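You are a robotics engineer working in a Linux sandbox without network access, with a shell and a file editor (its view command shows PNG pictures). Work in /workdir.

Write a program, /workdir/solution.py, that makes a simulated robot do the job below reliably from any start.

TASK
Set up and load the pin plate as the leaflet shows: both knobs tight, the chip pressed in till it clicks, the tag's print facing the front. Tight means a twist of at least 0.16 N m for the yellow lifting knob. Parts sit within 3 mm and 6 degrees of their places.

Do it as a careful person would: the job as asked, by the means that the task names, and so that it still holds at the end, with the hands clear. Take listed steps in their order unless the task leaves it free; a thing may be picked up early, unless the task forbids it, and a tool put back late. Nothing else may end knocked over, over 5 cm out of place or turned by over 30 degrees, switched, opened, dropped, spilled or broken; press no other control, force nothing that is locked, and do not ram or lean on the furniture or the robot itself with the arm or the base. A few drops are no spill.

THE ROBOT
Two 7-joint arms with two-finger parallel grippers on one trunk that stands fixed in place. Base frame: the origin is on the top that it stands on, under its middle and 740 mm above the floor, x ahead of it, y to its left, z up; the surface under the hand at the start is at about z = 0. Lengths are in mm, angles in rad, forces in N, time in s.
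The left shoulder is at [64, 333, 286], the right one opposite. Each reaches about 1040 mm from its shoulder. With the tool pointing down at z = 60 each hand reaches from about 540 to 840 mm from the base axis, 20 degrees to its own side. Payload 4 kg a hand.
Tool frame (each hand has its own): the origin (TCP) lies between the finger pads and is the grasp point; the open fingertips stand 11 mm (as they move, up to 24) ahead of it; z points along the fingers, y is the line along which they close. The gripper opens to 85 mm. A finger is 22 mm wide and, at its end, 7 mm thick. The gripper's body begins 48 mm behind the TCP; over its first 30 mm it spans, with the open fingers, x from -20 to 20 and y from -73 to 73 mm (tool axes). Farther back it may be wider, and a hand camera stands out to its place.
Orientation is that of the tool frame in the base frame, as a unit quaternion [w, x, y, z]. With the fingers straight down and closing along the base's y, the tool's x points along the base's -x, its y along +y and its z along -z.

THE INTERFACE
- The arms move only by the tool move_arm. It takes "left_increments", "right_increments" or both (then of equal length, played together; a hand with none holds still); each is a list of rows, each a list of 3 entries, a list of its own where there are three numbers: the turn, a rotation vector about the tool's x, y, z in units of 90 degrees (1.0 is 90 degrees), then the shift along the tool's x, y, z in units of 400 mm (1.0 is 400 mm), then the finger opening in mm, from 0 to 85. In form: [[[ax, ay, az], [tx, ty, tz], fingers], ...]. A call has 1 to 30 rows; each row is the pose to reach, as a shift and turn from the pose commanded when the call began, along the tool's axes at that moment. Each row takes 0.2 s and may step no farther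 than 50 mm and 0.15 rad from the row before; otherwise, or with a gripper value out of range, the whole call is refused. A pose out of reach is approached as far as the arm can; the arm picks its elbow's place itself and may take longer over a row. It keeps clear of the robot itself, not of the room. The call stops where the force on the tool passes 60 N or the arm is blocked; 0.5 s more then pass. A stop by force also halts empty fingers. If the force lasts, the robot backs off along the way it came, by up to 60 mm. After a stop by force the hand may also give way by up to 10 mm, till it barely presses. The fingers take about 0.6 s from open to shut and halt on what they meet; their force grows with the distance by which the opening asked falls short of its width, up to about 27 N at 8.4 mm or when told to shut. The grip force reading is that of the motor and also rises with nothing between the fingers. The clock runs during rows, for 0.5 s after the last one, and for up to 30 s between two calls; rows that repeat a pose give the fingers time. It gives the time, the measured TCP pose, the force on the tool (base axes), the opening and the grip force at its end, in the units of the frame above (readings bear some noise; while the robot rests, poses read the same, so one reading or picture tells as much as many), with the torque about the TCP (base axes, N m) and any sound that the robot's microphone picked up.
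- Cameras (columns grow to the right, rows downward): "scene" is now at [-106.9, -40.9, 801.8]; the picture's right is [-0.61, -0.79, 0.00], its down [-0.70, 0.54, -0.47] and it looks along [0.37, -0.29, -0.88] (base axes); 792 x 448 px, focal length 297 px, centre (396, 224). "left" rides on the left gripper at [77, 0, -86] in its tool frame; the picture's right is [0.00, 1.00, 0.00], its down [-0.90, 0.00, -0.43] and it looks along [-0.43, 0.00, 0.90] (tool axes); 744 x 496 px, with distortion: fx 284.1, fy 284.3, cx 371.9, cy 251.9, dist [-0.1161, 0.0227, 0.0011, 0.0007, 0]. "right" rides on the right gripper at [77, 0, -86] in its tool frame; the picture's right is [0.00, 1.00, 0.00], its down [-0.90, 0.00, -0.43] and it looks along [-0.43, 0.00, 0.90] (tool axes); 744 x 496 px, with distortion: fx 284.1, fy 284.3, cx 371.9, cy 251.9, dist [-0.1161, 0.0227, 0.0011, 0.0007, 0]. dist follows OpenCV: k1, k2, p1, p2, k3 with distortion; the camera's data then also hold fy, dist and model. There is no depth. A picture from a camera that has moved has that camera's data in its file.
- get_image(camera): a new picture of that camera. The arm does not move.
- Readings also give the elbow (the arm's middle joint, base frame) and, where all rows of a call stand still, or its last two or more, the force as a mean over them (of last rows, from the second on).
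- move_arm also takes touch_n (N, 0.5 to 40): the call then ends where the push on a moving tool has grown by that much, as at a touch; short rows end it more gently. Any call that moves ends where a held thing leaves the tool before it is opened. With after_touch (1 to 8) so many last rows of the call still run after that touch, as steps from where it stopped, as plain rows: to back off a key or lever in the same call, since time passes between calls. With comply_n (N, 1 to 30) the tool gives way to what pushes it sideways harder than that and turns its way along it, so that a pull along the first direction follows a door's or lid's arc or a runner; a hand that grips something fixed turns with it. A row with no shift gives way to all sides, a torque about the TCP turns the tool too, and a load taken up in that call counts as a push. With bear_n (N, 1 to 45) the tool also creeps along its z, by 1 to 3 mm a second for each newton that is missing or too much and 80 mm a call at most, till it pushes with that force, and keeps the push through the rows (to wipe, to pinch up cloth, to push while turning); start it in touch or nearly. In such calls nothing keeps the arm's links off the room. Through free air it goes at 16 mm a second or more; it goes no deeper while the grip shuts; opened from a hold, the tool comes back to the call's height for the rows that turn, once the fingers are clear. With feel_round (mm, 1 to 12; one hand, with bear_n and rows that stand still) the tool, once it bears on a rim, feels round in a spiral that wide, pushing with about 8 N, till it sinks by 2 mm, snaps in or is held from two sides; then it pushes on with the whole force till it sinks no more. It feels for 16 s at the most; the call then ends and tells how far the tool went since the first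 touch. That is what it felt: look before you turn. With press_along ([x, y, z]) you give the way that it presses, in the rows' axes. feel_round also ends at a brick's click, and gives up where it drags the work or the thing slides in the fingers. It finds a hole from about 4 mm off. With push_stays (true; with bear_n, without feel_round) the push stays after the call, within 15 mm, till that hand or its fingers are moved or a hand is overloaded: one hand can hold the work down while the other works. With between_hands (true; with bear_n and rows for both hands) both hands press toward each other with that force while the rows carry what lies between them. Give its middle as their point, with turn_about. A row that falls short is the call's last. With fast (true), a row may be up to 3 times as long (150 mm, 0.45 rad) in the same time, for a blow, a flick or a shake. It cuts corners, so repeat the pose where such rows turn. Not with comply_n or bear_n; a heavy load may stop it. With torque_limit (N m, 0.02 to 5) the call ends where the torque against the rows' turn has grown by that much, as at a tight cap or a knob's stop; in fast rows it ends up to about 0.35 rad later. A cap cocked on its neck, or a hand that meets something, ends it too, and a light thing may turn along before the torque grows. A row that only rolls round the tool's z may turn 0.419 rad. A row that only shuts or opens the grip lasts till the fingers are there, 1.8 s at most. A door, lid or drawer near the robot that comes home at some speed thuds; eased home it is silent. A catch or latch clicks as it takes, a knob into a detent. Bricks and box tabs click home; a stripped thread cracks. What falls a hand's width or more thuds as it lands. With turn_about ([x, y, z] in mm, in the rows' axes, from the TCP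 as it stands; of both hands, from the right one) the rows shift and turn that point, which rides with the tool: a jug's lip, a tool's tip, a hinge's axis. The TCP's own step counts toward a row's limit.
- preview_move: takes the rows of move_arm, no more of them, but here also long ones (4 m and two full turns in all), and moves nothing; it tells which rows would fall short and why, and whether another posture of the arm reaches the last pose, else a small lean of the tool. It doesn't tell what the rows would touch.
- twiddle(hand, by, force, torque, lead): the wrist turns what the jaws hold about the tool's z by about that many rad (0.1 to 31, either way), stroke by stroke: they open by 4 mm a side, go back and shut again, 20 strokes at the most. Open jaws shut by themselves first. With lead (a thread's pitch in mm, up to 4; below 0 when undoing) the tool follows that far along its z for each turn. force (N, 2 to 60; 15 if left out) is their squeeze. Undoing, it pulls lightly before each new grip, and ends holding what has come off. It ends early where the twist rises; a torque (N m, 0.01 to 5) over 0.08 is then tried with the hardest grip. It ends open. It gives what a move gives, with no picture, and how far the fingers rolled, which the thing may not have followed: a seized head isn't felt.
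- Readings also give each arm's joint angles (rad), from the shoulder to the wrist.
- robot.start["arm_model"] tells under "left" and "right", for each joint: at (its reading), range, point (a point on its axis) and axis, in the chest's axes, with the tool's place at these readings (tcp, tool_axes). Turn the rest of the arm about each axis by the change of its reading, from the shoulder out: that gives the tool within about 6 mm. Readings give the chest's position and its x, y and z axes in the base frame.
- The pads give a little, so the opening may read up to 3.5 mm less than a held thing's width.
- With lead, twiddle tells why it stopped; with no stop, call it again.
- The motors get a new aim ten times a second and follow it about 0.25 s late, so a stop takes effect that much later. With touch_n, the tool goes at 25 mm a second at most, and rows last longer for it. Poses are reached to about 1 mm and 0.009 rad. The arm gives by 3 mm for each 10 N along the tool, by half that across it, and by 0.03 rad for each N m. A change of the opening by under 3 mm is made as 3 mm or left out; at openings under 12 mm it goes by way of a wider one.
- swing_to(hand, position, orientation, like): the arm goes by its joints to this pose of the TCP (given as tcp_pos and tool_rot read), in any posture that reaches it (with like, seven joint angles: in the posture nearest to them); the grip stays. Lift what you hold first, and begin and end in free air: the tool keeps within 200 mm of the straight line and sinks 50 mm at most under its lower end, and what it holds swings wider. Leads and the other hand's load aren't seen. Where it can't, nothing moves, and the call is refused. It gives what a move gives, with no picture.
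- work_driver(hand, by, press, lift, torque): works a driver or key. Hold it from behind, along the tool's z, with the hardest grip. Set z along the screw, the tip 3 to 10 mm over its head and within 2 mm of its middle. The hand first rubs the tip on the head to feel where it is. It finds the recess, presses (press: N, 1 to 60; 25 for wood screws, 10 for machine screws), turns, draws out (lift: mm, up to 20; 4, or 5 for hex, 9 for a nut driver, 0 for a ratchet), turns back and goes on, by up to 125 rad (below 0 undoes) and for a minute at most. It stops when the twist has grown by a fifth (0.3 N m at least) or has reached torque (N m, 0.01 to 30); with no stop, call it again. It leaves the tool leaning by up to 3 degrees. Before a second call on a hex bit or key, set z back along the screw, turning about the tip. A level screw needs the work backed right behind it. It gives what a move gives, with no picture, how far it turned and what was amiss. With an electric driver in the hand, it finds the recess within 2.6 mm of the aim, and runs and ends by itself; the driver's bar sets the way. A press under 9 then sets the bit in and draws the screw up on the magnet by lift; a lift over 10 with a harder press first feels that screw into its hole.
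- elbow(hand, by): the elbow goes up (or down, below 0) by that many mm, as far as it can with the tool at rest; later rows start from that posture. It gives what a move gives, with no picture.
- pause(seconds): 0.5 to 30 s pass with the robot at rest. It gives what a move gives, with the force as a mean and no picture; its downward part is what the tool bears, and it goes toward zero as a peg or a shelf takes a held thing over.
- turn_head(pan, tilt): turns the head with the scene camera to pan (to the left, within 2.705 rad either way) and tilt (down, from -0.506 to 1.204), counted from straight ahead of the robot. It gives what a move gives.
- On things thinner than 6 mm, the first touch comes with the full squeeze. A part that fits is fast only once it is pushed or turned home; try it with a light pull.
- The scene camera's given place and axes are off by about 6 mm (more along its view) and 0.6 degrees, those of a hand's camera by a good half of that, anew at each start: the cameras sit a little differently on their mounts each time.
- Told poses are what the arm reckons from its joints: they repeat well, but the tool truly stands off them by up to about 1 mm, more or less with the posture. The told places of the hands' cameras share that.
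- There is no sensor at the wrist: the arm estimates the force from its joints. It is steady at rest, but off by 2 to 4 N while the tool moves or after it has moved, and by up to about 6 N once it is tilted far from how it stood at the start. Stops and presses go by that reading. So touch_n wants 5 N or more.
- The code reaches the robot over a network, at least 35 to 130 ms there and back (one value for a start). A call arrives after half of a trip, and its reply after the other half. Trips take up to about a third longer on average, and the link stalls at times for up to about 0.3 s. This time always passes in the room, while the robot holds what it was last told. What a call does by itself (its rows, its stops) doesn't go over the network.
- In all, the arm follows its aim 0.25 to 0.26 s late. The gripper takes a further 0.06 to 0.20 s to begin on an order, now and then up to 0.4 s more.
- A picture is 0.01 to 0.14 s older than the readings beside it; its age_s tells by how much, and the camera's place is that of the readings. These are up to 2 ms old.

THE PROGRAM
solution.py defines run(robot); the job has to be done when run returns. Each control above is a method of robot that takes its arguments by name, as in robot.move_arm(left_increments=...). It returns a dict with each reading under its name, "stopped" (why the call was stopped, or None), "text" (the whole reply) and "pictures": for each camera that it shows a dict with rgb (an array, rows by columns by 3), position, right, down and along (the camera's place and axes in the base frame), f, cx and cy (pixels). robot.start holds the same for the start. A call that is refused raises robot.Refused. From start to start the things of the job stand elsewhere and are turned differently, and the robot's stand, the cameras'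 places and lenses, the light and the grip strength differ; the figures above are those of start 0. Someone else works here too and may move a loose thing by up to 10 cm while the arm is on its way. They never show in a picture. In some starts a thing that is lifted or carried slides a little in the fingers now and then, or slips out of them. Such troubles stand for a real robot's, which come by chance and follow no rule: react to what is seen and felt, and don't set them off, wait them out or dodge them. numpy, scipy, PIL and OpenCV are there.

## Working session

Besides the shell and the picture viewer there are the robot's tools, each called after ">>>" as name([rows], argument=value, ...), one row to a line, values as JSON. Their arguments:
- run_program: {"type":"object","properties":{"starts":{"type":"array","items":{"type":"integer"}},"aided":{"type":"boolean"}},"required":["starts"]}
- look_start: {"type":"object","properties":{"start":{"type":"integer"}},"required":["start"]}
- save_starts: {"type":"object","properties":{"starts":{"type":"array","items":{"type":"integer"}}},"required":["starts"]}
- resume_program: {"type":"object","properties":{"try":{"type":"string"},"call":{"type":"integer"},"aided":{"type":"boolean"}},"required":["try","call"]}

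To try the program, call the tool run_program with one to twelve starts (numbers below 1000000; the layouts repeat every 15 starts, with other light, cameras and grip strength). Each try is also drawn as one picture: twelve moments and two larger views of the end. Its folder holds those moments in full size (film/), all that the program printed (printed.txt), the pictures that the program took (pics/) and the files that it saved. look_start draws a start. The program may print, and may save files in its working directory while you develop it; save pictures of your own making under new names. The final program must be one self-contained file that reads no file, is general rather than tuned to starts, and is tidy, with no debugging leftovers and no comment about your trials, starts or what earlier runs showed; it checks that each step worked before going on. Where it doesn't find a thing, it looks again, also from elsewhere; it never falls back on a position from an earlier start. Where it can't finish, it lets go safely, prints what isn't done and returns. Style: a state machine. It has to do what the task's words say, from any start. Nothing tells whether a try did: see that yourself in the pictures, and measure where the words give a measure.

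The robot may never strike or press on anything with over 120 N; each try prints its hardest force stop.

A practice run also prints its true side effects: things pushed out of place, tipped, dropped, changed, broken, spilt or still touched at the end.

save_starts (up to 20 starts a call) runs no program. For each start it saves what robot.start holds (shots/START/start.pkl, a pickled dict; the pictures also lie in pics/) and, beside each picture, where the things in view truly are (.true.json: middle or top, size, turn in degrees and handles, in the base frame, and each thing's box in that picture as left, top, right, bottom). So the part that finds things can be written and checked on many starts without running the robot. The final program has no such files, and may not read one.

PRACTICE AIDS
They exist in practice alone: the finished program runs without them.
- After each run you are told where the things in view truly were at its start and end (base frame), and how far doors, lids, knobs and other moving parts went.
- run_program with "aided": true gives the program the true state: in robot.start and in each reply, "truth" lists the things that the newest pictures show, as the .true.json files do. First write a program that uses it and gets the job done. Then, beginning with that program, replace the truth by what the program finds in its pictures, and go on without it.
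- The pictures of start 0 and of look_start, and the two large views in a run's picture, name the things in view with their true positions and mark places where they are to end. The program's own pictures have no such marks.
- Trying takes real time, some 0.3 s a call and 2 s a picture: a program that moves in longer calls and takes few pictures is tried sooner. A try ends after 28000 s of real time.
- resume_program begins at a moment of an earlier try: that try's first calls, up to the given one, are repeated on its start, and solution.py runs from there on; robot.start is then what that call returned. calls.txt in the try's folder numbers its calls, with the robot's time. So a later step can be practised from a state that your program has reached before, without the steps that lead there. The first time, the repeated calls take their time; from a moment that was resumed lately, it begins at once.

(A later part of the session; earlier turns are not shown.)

>>> run_program(starts=[45,46,47,48,49,50,51,52,54,55,57,58], aided=true)

```text
start 45: the program ran to its end; ended at 1257 s after 756 calls; force stops 0; side effects: none; picture: runs/020_start45/film.png
truly, at the start (base frame, mm): nest pin middle [286.0, -668.0, 25.0], turned 90.0 degrees; nest pin middle [286.0, -632.0, 25.0], turned 90.0 degrees; nest pin middle [250.0, -668.0, 25.0], turned 90.0 degrees; nest pin middle [286.0, -148.0, 25.0], turned 90.0 degrees; nest pin middle [286.0, -112.0, 25.0], turned 90.0 degrees; nest pin middle [250.0, -148.0, 25.0], turned 90.0 degrees; nest pin middle [250.0, -632.0, 25.0], turned 90.0 degrees; nest pin middle [214.0, -668.0, 25.0], turned 90.0 degrees; nest pin middle [214.0, -632.0, 25.0], turned 90.0 degrees; nest pin middle [250.0,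 -112.0, 25.0], turned 90.0 degrees; nest pin middle [214.0, -148.0, 25.0], turned 90.0 degrees; nest pin middle [214.0, -112.0, 25.0], turned 90.0 degrees; brass billet middle [343.0, -739.0, 30.0], turned 109.0 degrees; aluminium billet middle [286.0, 40.0, 30.0], turned -28.0 degrees; aluminium billet middle [-38.0, -703.0, 30.0], turned 36.0 degrees; brass billet middle [344.0, -316.0, 30.0], turned 36.0 degrees
truly, at the end (base frame, mm): nest pin middle [165.0, -318.0, 29.0], turned 90.0 degrees; nest pin middle [131.0, -338.0, 29.0], turned 60.0 degrees; nest pin middle [140.0, -417.0, 29.0], turned 60.0 degrees; nest pin middle [275.0, -338.0, 29.0], turned 105.0 degrees; nest pin middle [223.0, -442.0, 29.0], turned 90.0 degrees; nest pin middle [232.0, -313.0, 29.0], turned 90.0 degrees; nest pin middle [165.0, -357.0, 29.0], turned 15.0 degrees; nest pin middle [183.0, -442.0, 29.0], turned 104.0 degrees; nest pin middle [139.0, -467.0, 29.0], turned 60.0 degrees; nest pin middle [232.0, -363.0, 29.0], turned 135.0 degrees; nest pin middle [258.0, -462.0, 29.0], turned 15.0 degrees; brass billet middle [247.0, -442.0, 50.0], turned 169.0 degrees; aluminium billet middle [155.0, -443.0, 50.0], turned 17.0 degrees; aluminium billet middle [245.0, -337.0, 50.0], turned 141.0 degrees; brass billet middle [154.0, -339.0, 50.0], turned 20.0 degrees; green order tag middle [132.0, -512.0, 31.0], turned 90.0 degrees
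release: the pin did not stay where it was put
carry: swing_to was refused: it found no way there; nothing moved
carry: swing_to was refused: it found no way there; nothing moved
carry: swing_to was refused: it found no way there; nothing moved
carry: swing_to was refused: it found no way there; nothing moved
carry: swing_to was refused: it found no way there; nothing moved
The pin plate is set up and loaded.

start 46: the program ran to its end; ended at 1339 s after 730 calls; force stops 0; side effects: none; picture: runs/020_start46/film.png
truly, at the start (base frame, mm): nest pin middle [286.0, -718.0, 25.0], turned 90.0 degrees; nest pin middle [286.0, -682.0, 25.0], turned 90.0 degrees; nest pin middle [250.0, -718.0, 25.0], turned 90.0 degrees; nest pin middle [286.0, -198.0, 25.0], turned 90.0 degrees; nest pin middle [286.0, -162.0, 25.0], turned 90.0 degrees; nest pin middle [250.0, -198.0, 25.0], turned 90.0 degrees; nest pin middle [250.0, -682.0, 25.0], turned 90.0 degrees; nest pin middle [214.0, -718.0, 25.0], turned 90.0 degrees; nest pin middle [214.0, -682.0, 25.0], turned 90.0 degrees; brass billet middle [196.0, -832.0, 30.0], turned 118.0 degrees; aluminium billet middle [357.0, -253.0, 30.0], turned -47.0 degrees; aluminium billet middle [1.0, -846.0, 30.0], turned -70.0 degrees; brass billet middle [44.0, -413.0, 30.0], turned 44.0 degrees; green order tag middle [170.0, -700.0, 27.0], turned 90.0 degrees; yellow lifting knob middle [89.0, -729.0, 15.0], turned 75.0 degrees; yellow lifting knob middle [39.0, -234.0, 15.0], turned 69.0 degrees
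truly, at the end (base frame, mm): nest pin middle [165.0, -368.0, 29.0], turned 74.0 degrees; nest pin middle [131.0, -388.0, 29.0], turned 30.0 degrees; nest pin middle [140.0, -467.0, 29.0], turned 34.0 degrees; nest pin middle [275.0, -388.0, 29.0], turned 45.0 degrees; nest pin middle [223.0, -492.0, 29.0], turned 46.0 degrees; nest pin middle [257.0, -512.0, 29.0], turned -15.0 degrees; nest pin middle [165.0, -408.0, 29.0], turned 15.0 degrees; nest pin middle [183.0, -492.0, 29.0], turned 89.0 degrees; nest pin middle [140.0, -517.0, 29.0], turned 90.0 degrees; nest pin middle [232.0, -363.0, 29.0], turned 105.0 degrees; nest pin middle [232.0, -413.0, 29.0], turned 150.0 degrees; brass billet middle [155.0, -388.0, 50.0], turned 88.0 degrees; aluminium billet middle [155.0, -493.0, 50.0], turned -138.0 degrees; aluminium billet middle [245.0, -388.0, 50.0], turned -70.0 degrees; brass billet middle [245.0, -492.0, 50.0], turned 149.0 degrees; green order tag middle [132.0, -562.0, 31.0], turned 90.0 degrees
seat: the tag does not go in
seat: the tag does not go in
seat: the tag does not go in
seat: the tag does not go in
seat: the tag does not go in
fetch: the knob is not where it was
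The pin plate is set up and loaded.

start 47: the program ran to its end; ended at 1090 s after 433 calls; force stops 0; side effects: none; picture: runs/020_start47/film.png
truly, at the start (base frame, mm): nest pin middle [286.0, -668.0, 25.0], turned 90.0 degrees; nest pin middle [286.0, -632.0, 25.0], turned 90.0 degrees; nest pin middle [250.0, -668.0, 25.0], turned 90.0 degrees; nest pin middle [286.0, -148.0, 25.0], turned 90.0 degrees; nest pin middle [286.0, -112.0, 25.0], turned 90.0 degrees; nest pin middle [250.0, -148.0, 25.0], turned 90.0 degrees; nest pin middle [250.0, -632.0, 25.0], turned 90.0 degrees; nest pin middle [214.0, -668.0, 25.0], turned 90.0 degrees; nest pin middle [207.0, -594.0, 6.0], turned 5.0 degrees; nest pin middle [250.0, -112.0, 25.0], turned 90.0 degrees; nest pin middle [214.0, -148.0, 25.0], turned 90.0 degrees; nest pin middle [214.0, -112.0, 25.0], turned 90.0 degrees; brass billet middle [47.0, -774.0, 30.0], turned 32.0 degrees; aluminium billet middle [31.0, -107.0, 30.0], turned 83.0 degrees; aluminium billet middle [317.0, -537.0, 30.0], turned 56.0 degrees; brass billet middle [110.0, -203.0, 30.0], turned 72.0 degrees
truly, at the end (base frame, mm): nest pin middle [232.0, -313.0, 29.0], turned -165.0 degrees; nest pin middle [223.0, -442.0, 29.0], turned 120.0 degrees; nest pin middle [183.0, -442.0, 29.0], turned 150.0 degrees; nest pin middle [131.0, -338.0, 29.0], turned 135.0 degrees; nest pin middle [166.0, -318.0, 29.0], turned 119.0 degrees; nest pin middle [166.0, -358.0, 29.0], turned 105.0 degrees; nest pin middle [232.0, -363.0, 29.0], turned -133.0 degrees; nest pin middle [140.0, -467.0, 29.0], turned -166.0 degrees; nest pin middle [346.0, -548.0, 6.0], turned -34.0 degrees; nest pin middle [140.0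, -417.0, 29.0], turned 106.0 degrees; nest pin middle [275.0, -338.0, 29.0], turned 91.0 degrees; nest pin middle [257.0, -422.0, 29.0], turned 120.0 degrees; brass billet middle [47.0, -774.0, 30.0], turned 32.0 degrees; aluminium billet middle [31.0, -107.0, 30.0], turned 83.0 degrees; aluminium billet middle [317.0, -536.0, 30.0], turned 57.0 degrees; brass billet middle [110.0, -203.0, 30.0], turned 72.0 degrees
carry: swing_to was refused: it found no way there; nothing moved
carry: swing_to was refused: it found no way there; nothing moved
carry: swing_to was refused: it found no way there; nothing moved
carry: swing_to was refused: it found no way there; nothing moved
carry: swing_to was refused: it found no way there; nothing moved
choose: no pin is in sight and in reach
choose: no pin is in sight and in reach
choose: no pin is in sight and in reach
choose: no pin is in sight and in reach
choose: no pin is in sight and in reach
choose: no pin is in sight and in reach
choose: no pin is in sight and in reach
choose: no pin is in sight and in reach
Not done: the pin at (57, -72) on the plate.
Not done: the knob at (0, 130) on the plate.
Not done: the tag at (-68, -122) on the plate.
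Not done: the chip at (66, 128) on the plate.
Not done: the knob at (-0, -130) on the plate.
Not done: the brass billet at (-46, 52) on the plate.
Not done: the aluminium billet at (-46, -52) on the plate.
Not done: the aluminium billet at (46, 52) on the plate.
Not done: the brass billet at (46, -52) on the plate.

start 48: the program ran to its end; ended at 1165 s after 481 calls; force stops 0; side effects: nest pin3 on the floor; picture: runs/020_start48/film.png
truly, at the start (base frame, mm): nest pin middle [286.0, -668.0, 25.0], turned 90.0 degrees; nest pin middle [286.0, -632.0, 25.0], turned 90.0 degrees; nest pin middle [250.0, -668.0, 25.0], turned 90.0 degrees; nest pin middle [286.0, -148.0, 25.0], turned 90.0 degrees; nest pin middle [286.0, -112.0, 25.0], turned 90.0 degrees; nest pin middle [250.0, -148.0, 25.0], turned 90.0 degrees; nest pin middle [250.0, -632.0, 25.0], turned 90.0 degrees; nest pin middle [214.0, -668.0, 25.0], turned 90.0 degrees; nest pin middle [214.0, -632.0, 25.0], turned 90.0 degrees; nest pin middle [250.0, -112.0, 25.0], turned 90.0 degrees; nest pin middle [214.0, -148.0, 25.0], turned 90.0 degrees; nest pin middle [214.0, -112.0, 25.0], turned 90.0 degrees; brass billet middle [4.0, -665.0, 30.0], turned -39.0 degrees; aluminium billet middle [251.0, 5.0, 30.0], turned 170.0 degrees; aluminium billet middle [142.0, -773.0, 30.0], turned 99.0 degrees; brass billet middle [76.0, -226.0, 30.0], turned -35.0 degrees
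truly, at the end (base frame, mm): nest pin middle [165.0, -318.0, 29.0], turned 59.0 degrees; nest pin middle [131.0, -338.0, 29.0], turned 60.0 degrees; nest pin middle [140.0, -417.0, 29.0], turned 61.0 degrees; nest pin middle [223.0, -442.0, 29.0], turned 90.0 degrees; nest pin middle [232.0, -313.0, 29.0], turned 90.0 degrees; nest pin middle [166.0, -358.0, 29.0], turned 26.0 degrees; nest pin middle [139.0, -467.0, 29.0], turned 104.0 degrees; nest pin middle [183.0, -442.0, 29.0], turned 57.0 degrees; nest pin middle [232.0, -363.0, 29.0], turned 135.0 degrees; nest pin middle [274.0, -338.0, 29.0], turned 91.0 degrees; nest pin middle [257.0, -422.0, 29.0], turned 45.0 degrees; brass billet middle [4.0, -665.0, 30.0], turned -39.0 degrees; aluminium billet middle [251.0, 5.0, 30.0], turned 170.0 degrees; aluminium billet middle [142.0, -773.0, 30.0], turned 99.0 degrees; brass billet middle [76.0, -226.0, 30.0], turned -35.0 degrees; green order tag middle [170.0, -650.0, 27.0], turned 90.0 degrees
release: the pin did not stay where it was put
seat: the left arm fell short: stopped in row 11 (left hand): the held thing left the tool; the commanded pose is now the measured one
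carry: the right arm did not arrive: stopped (right hand): the held thing left the tool; the commanded pose is now the measured one
choose: no pin is in sight and in reach
choose: no pin is in sight and in reach
choose: no pin is in sight and in reach
choose: no pin is in sight and in reach
choose: no pin is in sight and in reach
choose: no pin is in sight and in reach
choose: no pin is in sight and in reach
choose: no pin is in sight and in reach
Not done: the pin at (57, -72) on the plate.
Not done: the knob at (-0, 130) on the plate.
Not done: the tag at (-68, -122) on the plate.
Not done: the chip at (66, 128) on the plate.
Not done: the knob at (0, -130) on the plate.
Not done: the brass billet at (-46, 52) on the plate.
Not done: the aluminium billet at (-46, -52) on the plate.
Not done: the aluminium billet at (46, 52) on the plate.
Not done: the brass billet at (46, -52) on the plate.

start 49: the program ran to its end; ended at 1209 s after 580 calls; force stops 0; side effects: none; picture: runs/020_start49/film.png
truly, at the start (base frame, mm): nest pin middle [286.0, -668.0, 25.0], turned 90.0 degrees; nest pin middle [286.0, -632.0, 25.0], turned 90.0 degrees; nest pin middle [250.0, -668.0, 25.0], turned 90.0 degrees; nest pin middle [286.0, -148.0, 25.0], turned 90.0 degrees; nest pin middle [286.0, -112.0, 25.0], turned 90.0 degrees; nest pin middle [250.0, -148.0, 25.0], turned 90.0 degrees; nest pin middle [250.0, -632.0, 25.0], turned 90.0 degrees; nest pin middle [214.0, -668.0, 25.0], turned 90.0 degrees; nest pin middle [214.0, -632.0, 25.0], turned 90.0 degrees; nest pin middle [250.0, -112.0, 25.0], turned 90.0 degrees; nest pin middle [214.0, -148.0, 25.0], turned 90.0 degrees; nest pin middle [214.0, -112.0, 25.0], turned 90.0 degrees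; brass billet middle [279.0, -774.0, 30.0], turned 66.0 degrees; aluminium billet middle [357.0, -246.0, 30.0], turned -49.0 degrees; aluminium billet middle [363.0, -687.0, 30.0], turned -43.0 degrees; brass billet middle [332.0, -57.0, 30.0], turned -56.0 degrees
truly, at the end (base frame, mm): nest pin middle [140.0, -417.0, 29.0], turned 75.0 degrees; nest pin middle [131.0, -338.0, 29.0], turned 60.0 degrees; nest pin middle [139.0, -467.0, 29.0], turned 33.0 degrees; nest pin middle [275.0, -338.0, 29.0], turned 105.0 degrees; nest pin middle [223.0, -442.0, 29.0], turned 92.0 degrees; nest pin middle [232.0, -313.0, 29.0], turned 90.0 degrees; nest pin middle [165.0, -318.0, 29.0], turned 59.0 degrees; nest pin middle [182.0, -442.0, 29.0], turned 61.0 degrees; nest pin middle [165.0, -358.0, 29.0], turned 15.0 degrees; nest pin middle [232.0, -363.0, 29.0], turned 135.0 degrees; nest pin middle [258.0, -462.0, 29.0], turned 15.0 degrees; nest pin middle [257.0, -422.0, 29.0], turned 103.0 degrees; brass billet middle [279.0, -774.0, 30.0], turned 66.0 degrees; aluminium billet middle [357.0, -246.0, 30.0], turned -49.0 degrees; aluminium billet middle [363.0, -687.0, 30.0], turned -43.0 degrees; brass billet middle [332.0, -57.0, 30.0], turned -56.0 degrees
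carry: the right arm did not arrive: stopped (right hand): the held thing left the tool; the commanded pose is now the measured one
choose: no knob is in sight and in reach
choose: no knob is in sight and in reach
choose: no knob is in sight and in reach
choose: no knob is in sight and in reach
choose: no knob is in sight and in reach
choose: no knob is in sight and in reach
choose: no knob is in sight and in reach
Not done: the knob at (0, -130) on the plate.
Not done: the brass billet at (-46, 52) on the plate.
Not done: the aluminium billet at (-46, -52) on the plate.
Not done: the aluminium billet at (46, 52) on the plate.
Not done: the brass billet at (46, -52) on the plate.

start 50: the program ran to its end; ended at 1163 s after 650 calls; force stops 0; side effects: none; picture: runs/020_start50/film.png
truly, at the start (base frame, mm): nest pin middle [294.0, -715.0, 6.0], turned 1.0 degrees; nest pin middle [286.0, -632.0, 25.0], turned 90.0 degrees; nest pin middle [250.0, -668.0, 25.0], turned 90.0 degrees; nest pin middle [286.0, -148.0, 25.0], turned 90.0 degrees; nest pin middle [286.0, -112.0, 25.0], turned 90.0 degrees; nest pin middle [250.0, -148.0, 25.0], turned 90.0 degrees; nest pin middle [250.0, -632.0, 25.0], turned 90.0 degrees; nest pin middle [214.0, -668.0, 25.0], turned 90.0 degrees; nest pin middle [214.0, -632.0, 25.0], turned 90.0 degrees; nest pin middle [250.0, -112.0, 25.0], turned 90.0 degrees; nest pin middle [214.0, -148.0, 25.0], turned 90.0 degrees; nest pin middle [214.0, -112.0, 25.0], turned 90.0 degrees; brass billet middle [157.0, -776.0, 30.0], turned 41.0 degrees; aluminium billet middle [340.0, -293.0, 30.0], turned -179.0 degrees; aluminium billet middle [8.0, -784.0, 30.0], turned 142.0 degrees; brass billet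 middle [142.0, 13.0, 30.0], turned 45.0 degrees
truly, at the end (base frame, mm): nest pin middle [131.0, -338.0, 29.0], turned -80.0 degrees; nest pin middle [166.0, -318.0, 29.0], turned 88.0 degrees; nest pin middle [139.0, -417.0, 29.0], turned 63.0 degrees; nest pin middle [275.0, -338.0, 29.0], turned 104.0 degrees; nest pin middle [223.0, -442.0, 29.0], turned 92.0 degrees; nest pin middle [232.0, -313.0, 29.0], turned 90.0 degrees; nest pin middle [165.0, -358.0, 29.0], turned 15.0 degrees; nest pin middle [183.0, -442.0, 29.0], turned 64.0 degrees; nest pin middle [139.0, -467.0, 29.0], turned 59.0 degrees; nest pin middle [232.0, -363.0, 29.0], turned 135.0 degrees; nest pin middle [257.0, -422.0, 29.0], turned 90.0 degrees; nest pin middle [257.0, -462.0, 29.0], turned 15.0 degrees; brass billet middle [247.0, -442.0, 50.0], turned 86.0 degrees; aluminium billet middle [154.0, -442.0, 50.0], turned -179.0 degrees; aluminium billet middle [247.0, -337.0, 50.0], turned -99.0 degrees; brass billet middle [154.0, -337.0, 50.0], turned 75.0 degrees
fetch: the chip is not where it was
The pin plate is set up and loaded.

start 51: the program ran to its end; ended at 1110 s after 646 calls; force stops 0; side effects: none; picture: runs/020_start51/film.png
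truly, at the start (base frame, mm): nest pin middle [286.0, -668.0, 25.0], turned 90.0 degrees; nest pin middle [286.0, -632.0, 25.0], turned 90.0 degrees; nest pin middle [250.0, -668.0, 25.0], turned 90.0 degrees; nest pin middle [286.0, -148.0, 25.0], turned 90.0 degrees; nest pin middle [286.0, -112.0, 25.0], turned 90.0 degrees; nest pin middle [250.0, -148.0, 25.0], turned 90.0 degrees; nest pin middle [250.0, -632.0, 25.0], turned 90.0 degrees; nest pin middle [214.0, -668.0, 25.0], turned 90.0 degrees; nest pin middle [214.0, -632.0, 25.0], turned 90.0 degrees; nest pin middle [250.0, -112.0, 25.0], turned 90.0 degrees; nest pin middle [214.0, -148.0, 25.0], turned 90.0 degrees; nest pin middle [214.0, -112.0, 25.0], turned 90.0 degrees; brass billet middle [334.0, -534.0, 30.0], turned 38.0 degrees; aluminium billet middle [48.0, -204.0, 30.0], turned 142.0 degrees; aluminium billet middle [108.0, -724.0, 30.0], turned -1.0 degrees; brass billet middle [318.0, -292.0, 30.0], turned -83.0 degrees
truly, at the end (base frame, mm): nest pin middle [274.0, -338.0, 29.0], turned -165.0 degrees; nest pin middle [257.0, -462.0, 29.0], turned 75.0 degrees; nest pin middle [131.0, -338.0, 29.0], turned 137.0 degrees; nest pin middle [165.0, -318.0, 29.0], turned 105.0 degrees; nest pin middle [165.0, -358.0, 29.0], turned 106.0 degrees; nest pin middle [223.0, -442.0, 29.0], turned 105.0 degrees; nest pin middle [183.0, -442.0, 29.0], turned 60.0 degrees; nest pin middle [139.0, -468.0, 29.0], turned 91.0 degrees; nest pin middle [139.0, -417.0, 29.0], turned 120.0 degrees; nest pin middle [232.0, -313.0, 29.0], turned 90.0 degrees; nest pin middle [232.0, -363.0, 29.0], turned 136.0 degrees; brass billet middle [245.0, -442.0, 50.0], turned 39.0 degrees; aluminium billet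 middle [154.0, -444.0, 50.0], turned -172.0 degrees; aluminium billet middle [244.0, -339.0, 50.0], turned 74.0 degrees; brass billet middle [154.0, -339.0, 50.0], turned -98.0 degrees; green order tag middle [132.0, -512.0, 31.0], turned 90.0 degrees
The pin plate is set up and loaded.

start 52: the program ran to its end; ended at 1151 s after 438 calls; force stops 0; side effects: none; picture: runs/020_start52/film.png
truly, at the start (base frame, mm): nest pin middle [286.0, -668.0, 25.0], turned 90.0 degrees; nest pin middle [286.0, -632.0, 25.0], turned 90.0 degrees; nest pin middle [250.0, -668.0, 25.0], turned 90.0 degrees; nest pin middle [297.0, -197.0, 6.0], turned 177.0 degrees; nest pin middle [286.0, -112.0, 25.0], turned 90.0 degrees; nest pin middle [250.0, -148.0, 25.0], turned 90.0 degrees; nest pin middle [250.0, -632.0, 25.0], turned 90.0 degrees; nest pin middle [214.0, -668.0, 25.0], turned 90.0 degrees; nest pin middle [214.0, -632.0, 25.0], turned 90.0 degrees; nest pin middle [250.0, -112.0, 25.0], turned 90.0 degrees; nest pin middle [214.0, -148.0, 25.0], turned 90.0 degrees; nest pin middle [214.0, -112.0, 25.0], turned 90.0 degrees; brass billet middle [338.0, -772.0, 30.0], turned -149.0 degrees; aluminium billet middle [83.0, -237.0, 30.0], turned 19.0 degrees; aluminium billet middle [145.0, -812.0, 30.0], turned 19.0 degrees; brass billet middle [344.0, -230.0, 30.0], turned 98.0 degrees
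truly, at the end (base frame, mm): nest pin middle [310.0, -493.0, 6.0], turned 163.0 degrees; nest pin middle [275.0, -338.0, 29.0], turned 165.0 degrees; nest pin middle [257.0, -423.0, 29.0], turned 120.0 degrees; nest pin middle [131.0, -338.0, 29.0], turned 12.0 degrees; nest pin middle [165.0, -319.0, 29.0], turned 105.0 degrees; nest pin middle [165.0, -358.0, 29.0], turned 101.0 degrees; nest pin middle [223.0, -442.0, 29.0], turned 105.0 degrees; nest pin middle [183.0, -442.0, 29.0], turned 60.0 degrees; nest pin middle [139.0, -467.0, 29.0], turned 90.0 degrees; nest pin middle [140.0, -417.0, 29.0], turned 120.0 degrees; nest pin middle [232.0, -313.0, 29.0], turned 104.0 degrees; nest pin middle [232.0, -363.0, 29.0], turned 135.0 degrees; brass billet middle [338.0, -772.0, 30.0], turned -149.0 degrees; aluminium billet middle [83.0, -237.0, 30.0], turned 19.0 degrees; aluminium billet middle [145.0, -812.0, 30.0], turned 19.0 degrees; brass billet middle [344.0, -230.0, 30.0], turned 98.0 degrees
carry: the right arm did not arrive: stopped (right hand): the held thing left the tool; the commanded pose is now the measured one
choose: no pin is in sight and in reach
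choose: no pin is in sight and in reach
choose: no pin is in sight and in reach
choose: no pin is in sight and in reach
choose: no pin is in sight and in reach
choose: no pin is in sight and in reach
choose: no pin is in sight and in reach
choose: no pin is in sight and in reach
Not done: the pin at (57, -72) on the plate.
Not done: the knob at (0, 130) on the plate.
Not done: the tag at (-68, -122) on the plate.
Not done: the chip at (66, 128) on the plate.
Not done: the knob at (-0, -130) on the plate.
Not done: the brass billet at (-46, 52) on the plate.
Not done: the aluminium billet at (-46, -52) on the plate.
Not done: the aluminium billet at (46, 52) on the plate.
Not done: the brass billet at (46, -52) on the plate.

start 54: the program ran to its end; ended at 1260 s after 698 calls; force stops 0; side effects: none; picture: runs/020_start54/film.png
truly, at the start (base frame, mm): nest pin middle [286.0, -768.0, 25.0], turned 90.0 degrees; nest pin middle [273.0, -686.0, 6.0], turned 5.0 degrees; nest pin middle [250.0, -768.0, 25.0], turned 90.0 degrees; nest pin middle [286.0, -248.0, 25.0], turned 90.0 degrees; nest pin middle [286.0, -212.0, 25.0], turned 90.0 degrees; nest pin middle [250.0, -248.0, 25.0], turned 90.0 degrees; nest pin middle [250.0, -732.0, 25.0], turned 90.0 degrees; nest pin middle [214.0, -768.0, 25.0], turned 90.0 degrees; nest pin middle [214.0, -732.0, 25.0], turned 90.0 degrees; nest pin middle [250.0, -212.0, 25.0], turned 90.0 degrees; nest pin middle [214.0, -248.0, 25.0], turned 90.0 degrees; nest pin middle [214.0, -212.0, 25.0], turned 90.0 degrees; brass billet middle [126.0, -668.0, 30.0], turned -34.0 degrees; aluminium billet middle [179.0, -91.0, 30.0], turned -88.0 degrees; aluminium billet middle [51.0, -595.0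, 30.0], turned -115.0 degrees; brass billet middle [85.0, -518.0, 30.0], turned -42.0 degrees
truly, at the end (base frame, mm): nest pin middle [132.0, -438.0, 29.0], turned 128.0 degrees; nest pin middle [140.0, -567.0, 29.0], turned 90.0 degrees; nest pin middle [165.0, -458.0, 29.0], turned 150.0 degrees; nest pin middle [165.0, -418.0, 29.0], turned 88.0 degrees; nest pin middle [223.0, -542.0, 29.0], turned -15.0 degrees; nest pin middle [275.0, -438.0, 29.0], turned 135.0 degrees; nest pin middle [183.0, -542.0, 29.0], turned 60.0 degrees; nest pin middle [232.0, -463.0, 29.0], turned 105.0 degrees; nest pin middle [258.0, -523.0, 29.0], turned 60.0 degrees; nest pin middle [232.0, -413.0, 29.0], turned 135.0 degrees; nest pin middle [258.0, -562.0, 29.0], turned 0.0 degrees; brass billet middle [247.0, -542.0, 50.0], turned 11.0 degrees; aluminium billet middle [154.0, -541.0, 50.0], turned -133.0 degrees; aluminium billet middle [246.0, -438.0, 50.0], turned -129.0 degrees; brass billet middle [154.0, -438.0, 50.0], turned -26.0 degrees; green order tag middle [132.0, -612.0, 31.0], turned 90.0 degrees
fetch: the pin is not where it was
carry: swing_to was refused: it found no way there; nothing moved
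carry: swing_to was refused: it found no way there; nothing moved
thread: the knob has not caught its thread
recover: the left arm fell short: stopped in row 7 (left hand): the arm was blocked; the commanded pose is now the measured one
recover: the left arm fell short: stopped in row 7 (left hand): the arm was blocked; the commanded pose is now the measured one
recover: the left arm fell short: stopped in row 7 (left hand): the arm was blocked; the commanded pose is now the measured one
recover: the left arm fell short: stopped in row 6 (left hand): the arm was blocked; the commanded pose is now the measured one
recover: the left arm fell short: out of reach
The pin plate is set up and loaded.

start 55: the program ran to its end; ended at 1135 s after 651 calls; force stops 0; side effects: none; picture: runs/020_start55/film.png
truly, at the start (base frame, mm): nest pin middle [286.0, -668.0, 25.0], turned 90.0 degrees; nest pin middle [286.0, -632.0, 25.0], turned 90.0 degrees; nest pin middle [250.0, -668.0, 25.0], turned 90.0 degrees; nest pin middle [286.0, -148.0, 25.0], turned 90.0 degrees; nest pin middle [286.0, -112.0, 25.0], turned 90.0 degrees; nest pin middle [250.0, -148.0, 25.0], turned 90.0 degrees; nest pin middle [250.0, -632.0, 25.0], turned 90.0 degrees; nest pin middle [214.0, -668.0, 25.0], turned 90.0 degrees; nest pin middle [214.0, -632.0, 25.0], turned 90.0 degrees; nest pin middle [250.0, -112.0, 25.0], turned 90.0 degrees; brass billet middle [240.0, -770.0, 30.0], turned 57.0 degrees; aluminium billet middle [152.0, 74.0, 30.0], turned 45.0 degrees; aluminium billet middle [65.0, -418.0, 30.0], turned -79.0 degrees; brass billet middle [328.0, -21.0, 30.0], turned -21.0 degrees; green order tag middle [170.0, -650.0, 27.0], turned 90.0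 degrees; yellow lifting knob middle [44.0, -617.0, 15.0], turned 82.0 degrees
truly, at the end (base frame, mm): nest pin middle [165.0, -318.0, 29.0], turned 60.0 degrees; nest pin middle [131.0, -338.0, 29.0], turned 60.0 degrees; nest pin middle [139.0, -417.0, 29.0], turned 45.0 degrees; nest pin middle [275.0, -338.0, 29.0], turned 105.0 degrees; nest pin middle [223.0, -442.0, 29.0], turned 90.0 degrees; nest pin middle [231.0, -313.0, 29.0], turned 90.0 degrees; nest pin middle [165.0, -357.0, 29.0], turned 14.0 degrees; nest pin middle [139.0, -467.0, 29.0], turned 121.0 degrees; nest pin middle [183.0, -442.0, 29.0], turned 60.0 degrees; nest pin middle [231.0, -363.0, 29.0], turned 135.0 degrees; nest pin middle [257.0, -462.0, 29.0], turned 17.0 degrees; brass billet middle [246.0, -441.0, 50.0], turned 88.0 degrees; aluminium billet middle [152.0, -442.0, 50.0], turned 105.0 degrees; aluminium billet middle [245.0, -337.0, 50.0], turned -34.0 degrees; brass billet middle [154.0, -338.0, 50.0], turned -6.0 degrees; green order tag middle [132.0, -512.0, 31.0], turned 90.0 degrees
fetch: the brass billet is not where it was
The pin plate is set up and loaded.

start 57: the program ran to its end; ended at 1298 s after 796 calls; force stops 0; side effects: none; picture: runs/020_start57/film.png
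truly, at the start (base frame, mm): nest pin middle [286.0, -668.0, 25.0], turned 90.0 degrees; nest pin middle [286.0, -632.0, 25.0], turned 90.0 degrees; nest pin middle [250.0, -668.0, 25.0], turned 90.0 degrees; nest pin middle [286.0, -148.0, 25.0], turned 90.0 degrees; nest pin middle [286.0, -112.0, 25.0], turned 90.0 degrees; nest pin middle [250.0, -148.0, 25.0], turned 90.0 degrees; nest pin middle [250.0, -632.0, 25.0], turned 90.0 degrees; nest pin middle [214.0, -668.0, 25.0], turned 90.0 degrees; nest pin middle [214.0, -632.0, 25.0], turned 90.0 degrees; nest pin middle [250.0, -112.0, 25.0], turned 90.0 degrees; nest pin middle [214.0, -148.0, 25.0], turned 90.0 degrees; nest pin middle [214.0, -112.0, 25.0], turned 90.0 degrees; brass billet middle [313.0, -446.0, 30.0], turned 134.0 degrees; aluminium billet middle [19.0, -201.0, 30.0], turned 104.0 degrees; aluminium billet middle [111.0, -781.0, 30.0], turned 96.0 degrees; brass billet middle [90.0, 72.0, 30.0], turned -115.0 degrees
truly, at the end (base frame, mm): nest pin middle [165.0, -318.0, 29.0], turned 59.0 degrees; nest pin middle [131.0, -338.0, 29.0], turned 60.0 degrees; nest pin middle [139.0, -417.0, 29.0], turned 46.0 degrees; nest pin middle [275.0, -338.0, 29.0], turned 105.0 degrees; nest pin middle [223.0, -442.0, 29.0], turned 95.0 degrees; nest pin middle [231.0, -313.0, 29.0], turned 90.0 degrees; nest pin middle [165.0, -358.0, 29.0], turned 13.0 degrees; nest pin middle [139.0, -467.0, 29.0], turned 107.0 degrees; nest pin middle [183.0, -442.0, 29.0], turned 60.0 degrees; nest pin middle [231.0, -363.0, 29.0], turned 135.0 degrees; nest pin middle [257.0, -422.0, 29.0], turned 90.0 degrees; nest pin middle [257.0, -462.0, 29.0], turned 45.0 degrees; brass billet middle [153.0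, -338.0, 50.0], turned 90.0 degrees; aluminium billet middle [153.0, -442.0, 50.0], turned 149.0 degrees; aluminium billet middle [246.0, -338.0, 50.0], turned -159.0 degrees; brass billet middle [245.0, -441.0, 50.0], turned 140.0 degrees
carry: the right arm did not arrive: stopped (right hand): the held thing left the tool; the commanded pose is now the measured one
The pin plate is set up and loaded.

start 58: the program ran to its end; ended at 1075 s after 643 calls; force stops 0; side effects: none; picture: runs/020_start58/film.png
truly, at the start (base frame, mm): nest pin middle [286.0, -668.0, 25.0], turned 90.0 degrees; nest pin middle [286.0, -632.0, 25.0], turned 90.0 degrees; nest pin middle [250.0, -668.0, 25.0], turned 90.0 degrees; nest pin middle [286.0, -148.0, 25.0], turned 90.0 degrees; nest pin middle [286.0, -112.0, 25.0], turned 90.0 degrees; nest pin middle [250.0, -148.0, 25.0], turned 90.0 degrees; nest pin middle [250.0, -632.0, 25.0], turned 90.0 degrees; nest pin middle [214.0, -668.0, 25.0], turned 90.0 degrees; nest pin middle [214.0, -632.0, 25.0], turned 90.0 degrees; nest pin middle [250.0, -112.0, 25.0], turned 90.0 degrees; nest pin middle [214.0, -148.0, 25.0], turned 90.0 degrees; nest pin middle [214.0, -112.0, 25.0], turned 90.0 degrees; brass billet middle [344.0, -493.0, 30.0], turned 9.0 degrees; aluminium billet middle [253.0, -5.0, 30.0], turned -113.0 degrees; aluminium billet middle [257.0, -781.0, 30.0], turned -120.0 degrees; brass billet middle [160.0, 38.0, 30.0], turned 20.0 degrees
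truly, at the end (base frame, mm): nest pin middle [165.0, -319.0, 29.0], turned 60.0 degrees; nest pin middle [131.0, -338.0, 29.0], turned 60.0 degrees; nest pin middle [140.0, -417.0, 29.0], turned 60.0 degrees; nest pin middle [275.0, -338.0, 29.0], turned 105.0 degrees; nest pin middle [223.0, -442.0, 29.0], turned 90.0 degrees; nest pin middle [231.0, -313.0, 29.0], turned 90.0 degrees; nest pin middle [165.0, -358.0, 29.0], turned 15.0 degrees; nest pin middle [183.0, -442.0, 29.0], turned 62.0 degrees; nest pin middle [139.0, -467.0, 29.0], turned 60.0 degrees; nest pin middle [232.0, -363.0, 29.0], turned 136.0 degrees; nest pin middle [257.0, -462.0, 29.0], turned 30.0 degrees; nest pin middle [257.0, -423.0, 29.0], turned 105.0 degrees; brass billet middle [245.0, -442.0, 50.0], turned -22.0 degrees; aluminium billet middle [154.0, -443.0, 50.0], turned -67.0 degrees; aluminium billet middle [245.0, -339.0, 50.0], turned -59.0 degrees; brass billet middle [154.0, -339.0, 50.0], turned 50.0 degrees
thread: the knob has not caught its thread
The pin plate is set up and loaded.
```

```bash
cd /workdir; for s in 48 49 52 57; do echo "=== $s"; grep -n "held thing left" runs/020_start$s/log.txt | grep -v PRINT | cut -d: -f1 | while read n; do awk -v n=$n 'NR<=n && /^FETCH/{l=NR} NR==n{print l}' runs/020_start$s/log.txt | while read l; do sed -n "${l}p" runs/020_start$s/log.txt | cut -c1-200; sed -n "$((l+1)),$((n+3))p" runs/020_start$s/log.txt | awk '/touch_n/{f=1} f' | grep -v picture | cut -c1-175; done; echo; done; done
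```

```text
=== 48
FETCH pin [ 285.9 -147.3   24.7]->[ 274.5 -337.3   28.7] left c1.1 open24 pick(l11 h-135) place(l11 h-120) foot[-7.  0. 40.]
    221 t400 move_ l 9 {'touch_n': 10} pos [ 286.2 -146.7   44.2] F [-1.1  0.5  2.3] T [-0.08 -0.07  0.04] op 23.6 gf 0.1 q [ 0.98  0.8  -0.05  1.61 -0.24  0.71  1.51]  
    222 t401 move_ l 2  pos [ 286.3 -146.8   44.2] F [-0.8  0.3  2.5] T [-0.15 -0.11  0.01] op 12.1 gf 41.1 q   
LIFT
    223 t402 move_ l 3  pos [ 286.2 -146.4   59.8] F [-0.1  0.2 -1.3] T [-0.2   0.08 -0.35] op 12.1 gf 41.1 q   
    224 t403 move_ l 3  pos [ 286.5 -146.4  121.3] F [-0.4 -0.3 -0.9] T [-0.06  0.04 -0.35] op 12.1 gf 40.6 q   
CARRY
    225 t406 swing l   pos [ 275.2 -336.9  121.3] F [0.2 0.5 1.6] T [-0.12  0.28 -0.18] op 12.1 gf 41.3 q [ 1.19  1.02  0.    0.82 -0.17  1.18  0.96]  
SEAT
  bias [-0.2   0.06 -0.14] at [ 274.52 -337.28   28.74]
    227 t407 move_ l 1  pos [ 275.4 -336.7  121.6] F [0.2 0.6 1.9] T [-0.12  0.27 -0.17] op 12.1 gf 40.4 q   
    228 t409 move_ l 21 {'touch_n': 8.0} pos [ 274.7 -336.1   79.1] F [-0.7 -0.4 -0.1] T [ 0.03  0.08 -0.19] op 0.0 gf 33.2 q [ 1.19  1.05 -0.01  0.88 -0.16  1.09  0.97] stopp
PRINT seat: the left arm fell short: stopped in row 11 (left hand): the held thing left the tool; the commanded pose is now the measured one
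RECOVER
    229 t410 move_ l 2  pos [ 274.7 -336.1   79.1] F [-0.7 -0.5  0.1] T [ 0.05  0.08 -0.19] op 0.0 gf 32.6 q   

FETCH pin [ 283.5 -341.1   25.7]L->[ 354.  -310.     5.7] RELAY lying right c2.2 open24 pick(l-22 h-4) place(l-22 h90) foot[30.  0. 11.]
    261 t505 move_ r 4 {'touch_n': 10} pos [ 279.8 -340.9   47. ] F [1.  0.5 0.6] T [-0.01  0.18  0.16] op 23.9 gf 0.0 q [-0.07  0.61 -0.01  2.21 -0.    0.72 -0.01]  
    262 t506 move_ r 2  pos [ 279.9 -340.9   46.8] F [1.1 0.5 0.9] T [-0.02  0.17  0.16] op 12.1 gf 40.6 q   
LIFT
    263 t507 move_ r 3  pos [ 280.5 -341.    63.2] F [-1.1  1.7 -2.6] T [-0.16 -0.04  0.19] op 12.1 gf 41.0 q   
    264 t508 move_ r 2  pos [ 279.7 -340.9  106.8] F [ 0.4  0.  -1.1] T [0.   0.08 0.02] op 12.1 gf 40.8 q   
CARRY
    265 t511 swing r   pos [ 492.3 -301.2  156.3] F [-1.1 -2.3  3.5] T [0.43 0.1  0.06] op 0.0 gf 30.4 q [ 0.27  0.38 -0.    2.    0.5   0.65  0.6 ] stopped (right hand): the 
PRINT carry: the right arm did not arrive: stopped (right hand): the held thing left the tool; the commanded pose is now the measured one
RECOVER
    266 t512 move_ r 2  pos [ 492.3 -301.2  156.2] F [-1.1 -2.3  3.5] T [0.44 0.12 0.06] op 0.0 gf 31.1 q   heard: thud, thud

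=== 49
FETCH knob [  16.6 -508.5   15.1]->[ 356.  -362.    15.1] RELAY right c2.4 open41 pick(l-22 h-90) place(l-22 h-75) foot[ 8.  0. 28.]
    420 t740 move_ r 9 {'touch_n': 10} pos [  16.6 -511.8   28.7] F [ 1.1 -0.5  1.3] T [-0.21  0.17  0.12] op 40.9 gf 0.1 q [-1.69  0.63  0.04  2.34  0.07  0.56  0.1 ]  
    421 t741 move_ r 2  pos [  16.5 -511.7   28.9] F [ 1.1 -0.4  1.4] T [-0.21  0.18  0.12] op 30.0 gf 32.6 q   
LIFT
    422 t743 move_ r 3  pos [  16.1 -511.9   45.3] F [ 1.4  2.4 -2.3] T [-0.33  0.23  0.  ] op 30.0 gf 33.3 q   
    423 t744 move_ r 3  pos [  15.8 -511.4  115.2] F [ 1.6  0.2 -1.6] T [-0.15  0.23  0.04] op 30.0 gf 33.0 q   
CARRY
    424 t745 swing r   pos [  68.5 -556.2  114.4] F [ 1.8 -1.3 -0.7] T [0.04 0.42 0.18] op 0.0 gf 20.4 q [-1.59  0.41 -0.    2.17 -0.04  0.91  0.07] stopped (right hand): the 
PRINT carry: the right arm did not arrive: stopped (right hand): the held thing left the tool; the commanded pose is now the measured one
RECOVER
    425 t746 move_ r 2  pos [  67.2 -555.1  114.2] F [ 2.4 -0.9  0.3] T [-0.07  0.45  0.26] op 0.0 gf 20.3 q   

=== 52
FETCH pin [ 285.9 -669.    24.8]->[ 257.7 -423.3   28.8] right c1.8 open24 pick(l-11 h-15) place(l-11 h-0) foot[ 7.  0. 40.]
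    238 t439 move_ r 9 {'touch_n': 10} pos [ 286.6 -669.5   44. ] F [-2.1 -0.6  0.6] T [-0.06 -0.27  0.01] op 24.4 gf 0.1 q [-0.87  0.71  0.03  1.82  0.14  0.78  0.53]  
    239 t440 move_ r 2  pos [ 286.6 -669.1   44.1] F [-2.6  1.   0.8] T [-0.04 -0.36  0.01] op 11.9 gf 34.5 q   
LIFT
    240 t442 move_ r 3  pos [ 287.  -670.    60.4] F [ 0.3 -0.4 -1.2] T [-0.01  0.2  -0.08] op 11.9 gf 34.7 q   
    241 t443 move_ r 3  pos [ 286.3 -669.3  122.1] F [-0.4  1.3 -1.6] T [-0.19 -0.07  0.1 ] op 11.9 gf 34.1 q   
CARRY
    242 t445 swing r   pos [ 292.1 -491.6  123.3] F [-1.4  2.2  0.4] T [-0.29 -0.22  0.16] op 0.0 gf 28.0 q [-0.51  0.36  0.01  2.15  0.12  0.81  0.35] stopped (right hand): t
PRINT carry: the right arm did not arrive: stopped (right hand): the held thing left the tool; the commanded pose is now the measured one
RECOVER
    243 t446 move_ r 2  pos [ 292.5 -492.   123.2] F [-1.2  2.   0.3] T [-0.27 -0.16  0.17] op 0.0 gf 28.0 q   

=== 57
FETCH chip [ 354.2 -322.4   11.9]L->[ 265.4 -261.7   22.4] right c3.4 open36 pick(l34 h91) place(l-56 h-0) foot[19.  0. 31.]
    459 t766 move_ r 7 {'touch_n': 10} pos [ 354.5 -347.4   27.1] F [ 2.7 -0.4  1.6] T [-0.03  0.26  0.2 ] op 36.0 gf 0.1 q [-1.22  1.08 -0.98  2.16  0.56  0.59  1.5 ]  
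    460 t767 move_ r 2  pos [ 354.5 -347.4   27. ] F [ 2.8 -0.4  1.8] T [-0.05  0.24  0.2 ] op 23.4 gf 39.8 q   
LIFT
    461 t768 move_ r 3  pos [ 354.3 -347.    43.2] F [1.8 0.  0.5] T [0.11 0.11 0.09] op 23.4 gf 39.7 q   
    462 t769 move_ r 3  pos [ 354.2 -346.3  107.7] F [ 1.2  0.7 -0.5] T [-0.03  0.09  0.15] op 23.4 gf 40.1 q   
CARRY
    463 t771 swing r   pos [ 321.3 -343.8  124.5] F [1.1 0.1 0. ] T [-0.13  0.08  0.01] op 23.4 gf 39.7 q [-1.12  0.8  -1.03  2.04  0.24  1.02  1.21]  
    464 t772 swing r   pos [ 321.  -342.2  123.4] F [1.8 0.6 1.2] T [-0.08  0.06 -0.11] op 0.0 gf 32.7 q [-1.11  0.78 -1.02  2.05  0.24  0.99  1.18] stopped (right hand): the 
PRINT carry: the right arm did not arrive: stopped (right hand): the held thing left the tool; the commanded pose is now the measured one
RECOVER
    465 t773 move_ r 2  pos [ 321.  -342.2  123.2] F [1.8 0.6 1.3] T [-0.08  0.05 -0.11] op 0.0 gf 32.7 q   
```

```bash
cd /workdir && for s in 47 49 52; do echo "=== $s"; grep "^  parts" runs/020_start$s/log.txt | tail -2 | sed "s/('pin', \[[0-9]*, -[0-9]*, 2[89]\], 1), //g" | cut -c1-400; done; ls runs/020_start49/film | head -20
```

```text
=== 47
  parts [('tag', [171, -649, 27], 1), ('bra', [49, -773, 30], 1), ('bra', [111, -203, 30], 1), ('alu', [317, -534, 30], 1), ('alu', [32, -107, 30], 1), ('kno', [71, -675, 15], 1), ('kno', [43, -198, 15], 1), ('chi', [168, -125, 26], 1)]
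  parts [('tag', [171, -649, 27], 1), ('bra', [49, -773, 30], 1), ('bra', [111, -203, 30], 1), ('alu', [317, -535, 30], 1), ('alu', [32, -107, 30], 1), ('kno', [71, -675, 15], 1), ('kno', [43, -198, 15], 1), ('chi', [168, -125, 26], 1)]
=== 49
  parts [('kno', [54, -476, 15], -1), ('kno', [200, -259, 35], 1), ('tag', [131, -511, 31], 1), ('chi', [265, -261, 23], 1), ('bra', [278, -773, 30], 1), ('bra', [332, -57, 30], 1), ('alu', [357, -244, 30], 1), ('alu', [362, -685, 30], 1)]
  parts [('kno', [200, -259, 35], 1), ('tag', [131, -511, 31], 1), ('chi', [265, -261, 23], 1), ('bra', [332, -57, 30], 1), ('bra', [278, -773, 30], 1), ('alu', [357, -244, 30], 1), ('alu', [362, -685, 30], 1), ('kno', [54, -476, 15], -1)]
=== 52
  parts [('pin', [310, -494, 6], 0), ('tag', [170, -651, 27], 1), ('bra', [344, -231, 30], 1), ('bra', [337, -773, 30], 1), ('alu', [146, -812, 30], 1), ('alu', [84, -237, 30], 1), ('kno', [-38, -186, 15], 1), ('kno', [85, -526, 15], 1), ('chi', [173, -131, 26], 1)]
  parts [('pin', [310, -494, 6], 0), ('tag', [170, -651, 27], 1), ('bra', [345, -232, 30], 1), ('bra', [337, -773, 30], 1), ('alu', [145, -812, 30], 1), ('alu', [84, -238, 30], 1), ('kno', [85, -526, 15], 1), ('kno', [-38, -187, 15], 1), ('chi', [173, -131, 26], 1)]
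00_0s.png
01_43s.png
02_102s.png
03_139s.png
04_194s.png
05_282s.png
06_391s.png
07_540s.png
08_743s.png
09_881s.png
10_1078s.png
11_1209s.png
```

```bash
cd /workdir && for s in 45 47 54; do echo "=== $s"; grep -n -B7 "PRINT carry: swing" runs/020_start$s/log.txt | grep -v "picture\|RECOVER\|CARRY\|LIFT" | cut -c1-200 | head -14;  awk '/^FETCH/{l=$0} /PRINT carry: swing/{print l; exit}' runs/020_start$s/log.txt; done
```

```text
=== 45
636-    458 t768 move_ l 1  pos [ 280.7 -252.9   62.7] F [ 0.1 -0.5 -1.3] T [-0.32  0.08  0.18] op 36.0 gf 0.1 q   
637-    459 t770 move_ l 5 {'touch_n': 10} pos [ 280.5 -253.2   45.2] F [ 0.3 -1.9 -1.6] T [-0.09  0.2   0.12] op 36.0 gf 0.0 q [ 0.76  1.24 -0.07  1.04 -0.9   1.33  2.27]  
638-    460 t771 move_ l 2  pos [ 280.6 -253.4   45.2] F [ 0.4 -2.7 -1.6] T [-0.07  0.19  0.11] op 24.0 gf 42.2 q   
640-    461 t772 move_ l 3  pos [ 280.3 -252.9   61.5] F [-0.2 -0.2 -2.2] T [-0.33  0.14  0.17] op 24.0 gf 41.6 q   
641-    462 t773 move_ l 2  pos [ 280.7 -253.3  117.1] F [-0.8 -0.8 -2.8] T [-0.32  0.13  0.24] op 24.0 gf 41.9 q   
643:PRINT carry: swing_to was refused: it found no way there; nothing moved
645-    463 t774 move_ l 2  pos [ 280.9 -253.7  116.8] F [-1.2 -1.  -2.9] T [-0.31  0.1   0.23] op 24.0 gf 41.9 q   
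647:PRINT carry: swing_to was refused: it found no way there; nothing moved
649-    464 t775 move_ l 2  pos [ 280.9 -253.7  116.9] F [-1.1 -0.9 -2.7] T [-0.3   0.09  0.23] op 24.0 gf 42.0 q   
651:PRINT carry: swing_to was refused: it found no way there; nothing moved
653-    465 t776 move_ l 2  pos [ 280.9 -253.7  116.9] F [-1.1 -0.9 -2.9] T [-0.31  0.11  0.22] op 24.0 gf 41.7 q   
655:PRINT carry: swing_to was refused: it found no way there; nothing moved
657-    466 t778 move_ l 2  pos [ 280.9 -253.7  116.9] F [-1.  -1.  -2.8] T [-0.3   0.11  0.21] op 24.0 gf 41.6 q   
659:PRINT carry: swing_to was refused: it found no way there; nothing moved
FETCH chip [ 267.2 -261.8   22.4]U->[ 362.  -400.    11.9] RELAY lying left c3.8 open36 pick(l56 h-150) place(l-34 h90) foot[-2.  0. 20.]
=== 47
38-    29 t69 move_ l 4 {'touch_n': 10} pos [ 205.4 -572.6   27.5] F [1.2 0.2 1. ] T [0.02 0.11 0.11] op 23.9 gf 0.1 q [ 1.31  1.37 -0.26  0.65  0.27  0.36  0.02]  
39-    30 t70 move_ l 2  pos [ 204.8 -571.6   27. ] F [ 0.9 -0.1  0.7] T [0.07 0.11 0.09] op 12.0 gf 27.7 q   
41-    31 t72 move_ l 3  pos [ 205.  -572.    42.8] F [ 0.4  0.  -0.4] T [-0.08  0.06  0.09] op 12.0 gf 28.1 q   
42-    32 t73 move_ l 3  pos [ 204.7 -571.6  105.1] F [2.3 1.1 0.1] T [-0.15  0.34 -0.18] op 12.0 gf 27.4 q   
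44-    33 t75 swing l   pos [ 333.4 -541.2  112.4] F [0.8 0.  0.5] T [0.04 0.   0.19] op 12.0 gf 27.5 q [ 1.22  1.23 -0.15  0.66  0.21  0.47 -0.06]  
45:PRINT carry: swing_to was refused: it found no way there; nothing moved
47-    34 t76 move_ l 2  pos [ 331.8 -541.1  112.6] F [0.7 0.4 0. ] T [0.   0.06 0.06] op 12.0 gf 28.3 q   
49:PRINT carry: swing_to was refused: it found no way there; nothing moved
51-    35 t77 move_ l 2  pos [ 331.8 -541.1  112.6] F [0.7 0.4 0. ] T [0.   0.06 0.06] op 12.0 gf 27.9 q   
53:PRINT carry: swing_to was refused: it found no way there; nothing moved
55-    36 t78 move_ l 2  pos [ 331.8 -541.1  112.5] F [0.8 0.4 0.1] T [-0.01  0.06  0.05] op 12.0 gf 27.4 q   
57:PRINT carry: swing_to was refused: it found no way there; nothing moved
59-    37 t80 move_ l 2  pos [ 331.8 -541.1  112.6] F [0.8 0.3 0. ] T [0.   0.05 0.05] op 12.0 gf 27.9 q   
61:PRINT carry: swing_to was refused: it found no way there; nothing moved
FETCH pin [ 207.9 -592.4    6.3]L->[ 132.  -337.1   29.3] left c3.9 open24 pick(l45 h-85) place(l-45 h15) foot[14.  0. 43.]
=== 54
77-    57 t144 move_ r 1  pos [ 271.6 -668.5   42.5] F [0.9 0.8 0.8] T [0.15 0.21 0.03] op 23.6 gf 0.1 q   
78-    58 t145 move_ r 4 {'touch_n': 10} pos [ 271.8 -668.4   27.4] F [0.  0.5 0. ] T [0.08 0.03 0.14] op 23.6 gf 0.0 q [-0.84  0.74 -0.17  2.48 -0.81 -0.72  0.05]  
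79-    59 t146 move_ r 2  pos [ 271.9 -668.4   27.2] F [-0.3  0.6 -0.2] T [ 0.11 -0.03  0.19] op 12.0 gf 25.4 q   
81-    60 t148 move_ r 3  pos [ 271.9 -667.9   43.4] F [ 0.4 -0.2  0.1] T [0.18 0.09 0.  ] op 12.0 gf 25.3 q   
82-    61 t149 move_ r 3  pos [ 271.6 -668.1  106.2] F [1.3 0.2 0.5] T [ 0.12  0.27 -0.27] op 12.0 gf 25.9 q   
84:PRINT carry: swing_to was refused: it found no way there; nothing moved
86-    62 t150 move_ r 2  pos [ 271.5 -668.3  106.2] F [1.1 0.2 0.4] T [ 0.1   0.24 -0.26] op 12.0 gf 26.1 q   
88:PRINT carry: swing_to was refused: it found no way there; nothing moved
FETCH pin [ 272.5 -685.5    6.2]L->[ 131.6 -438.    29.2] right c5.2 open24 pick(l34 h-85) place(l-56 h-135) foot[20.  0. 39.]
```

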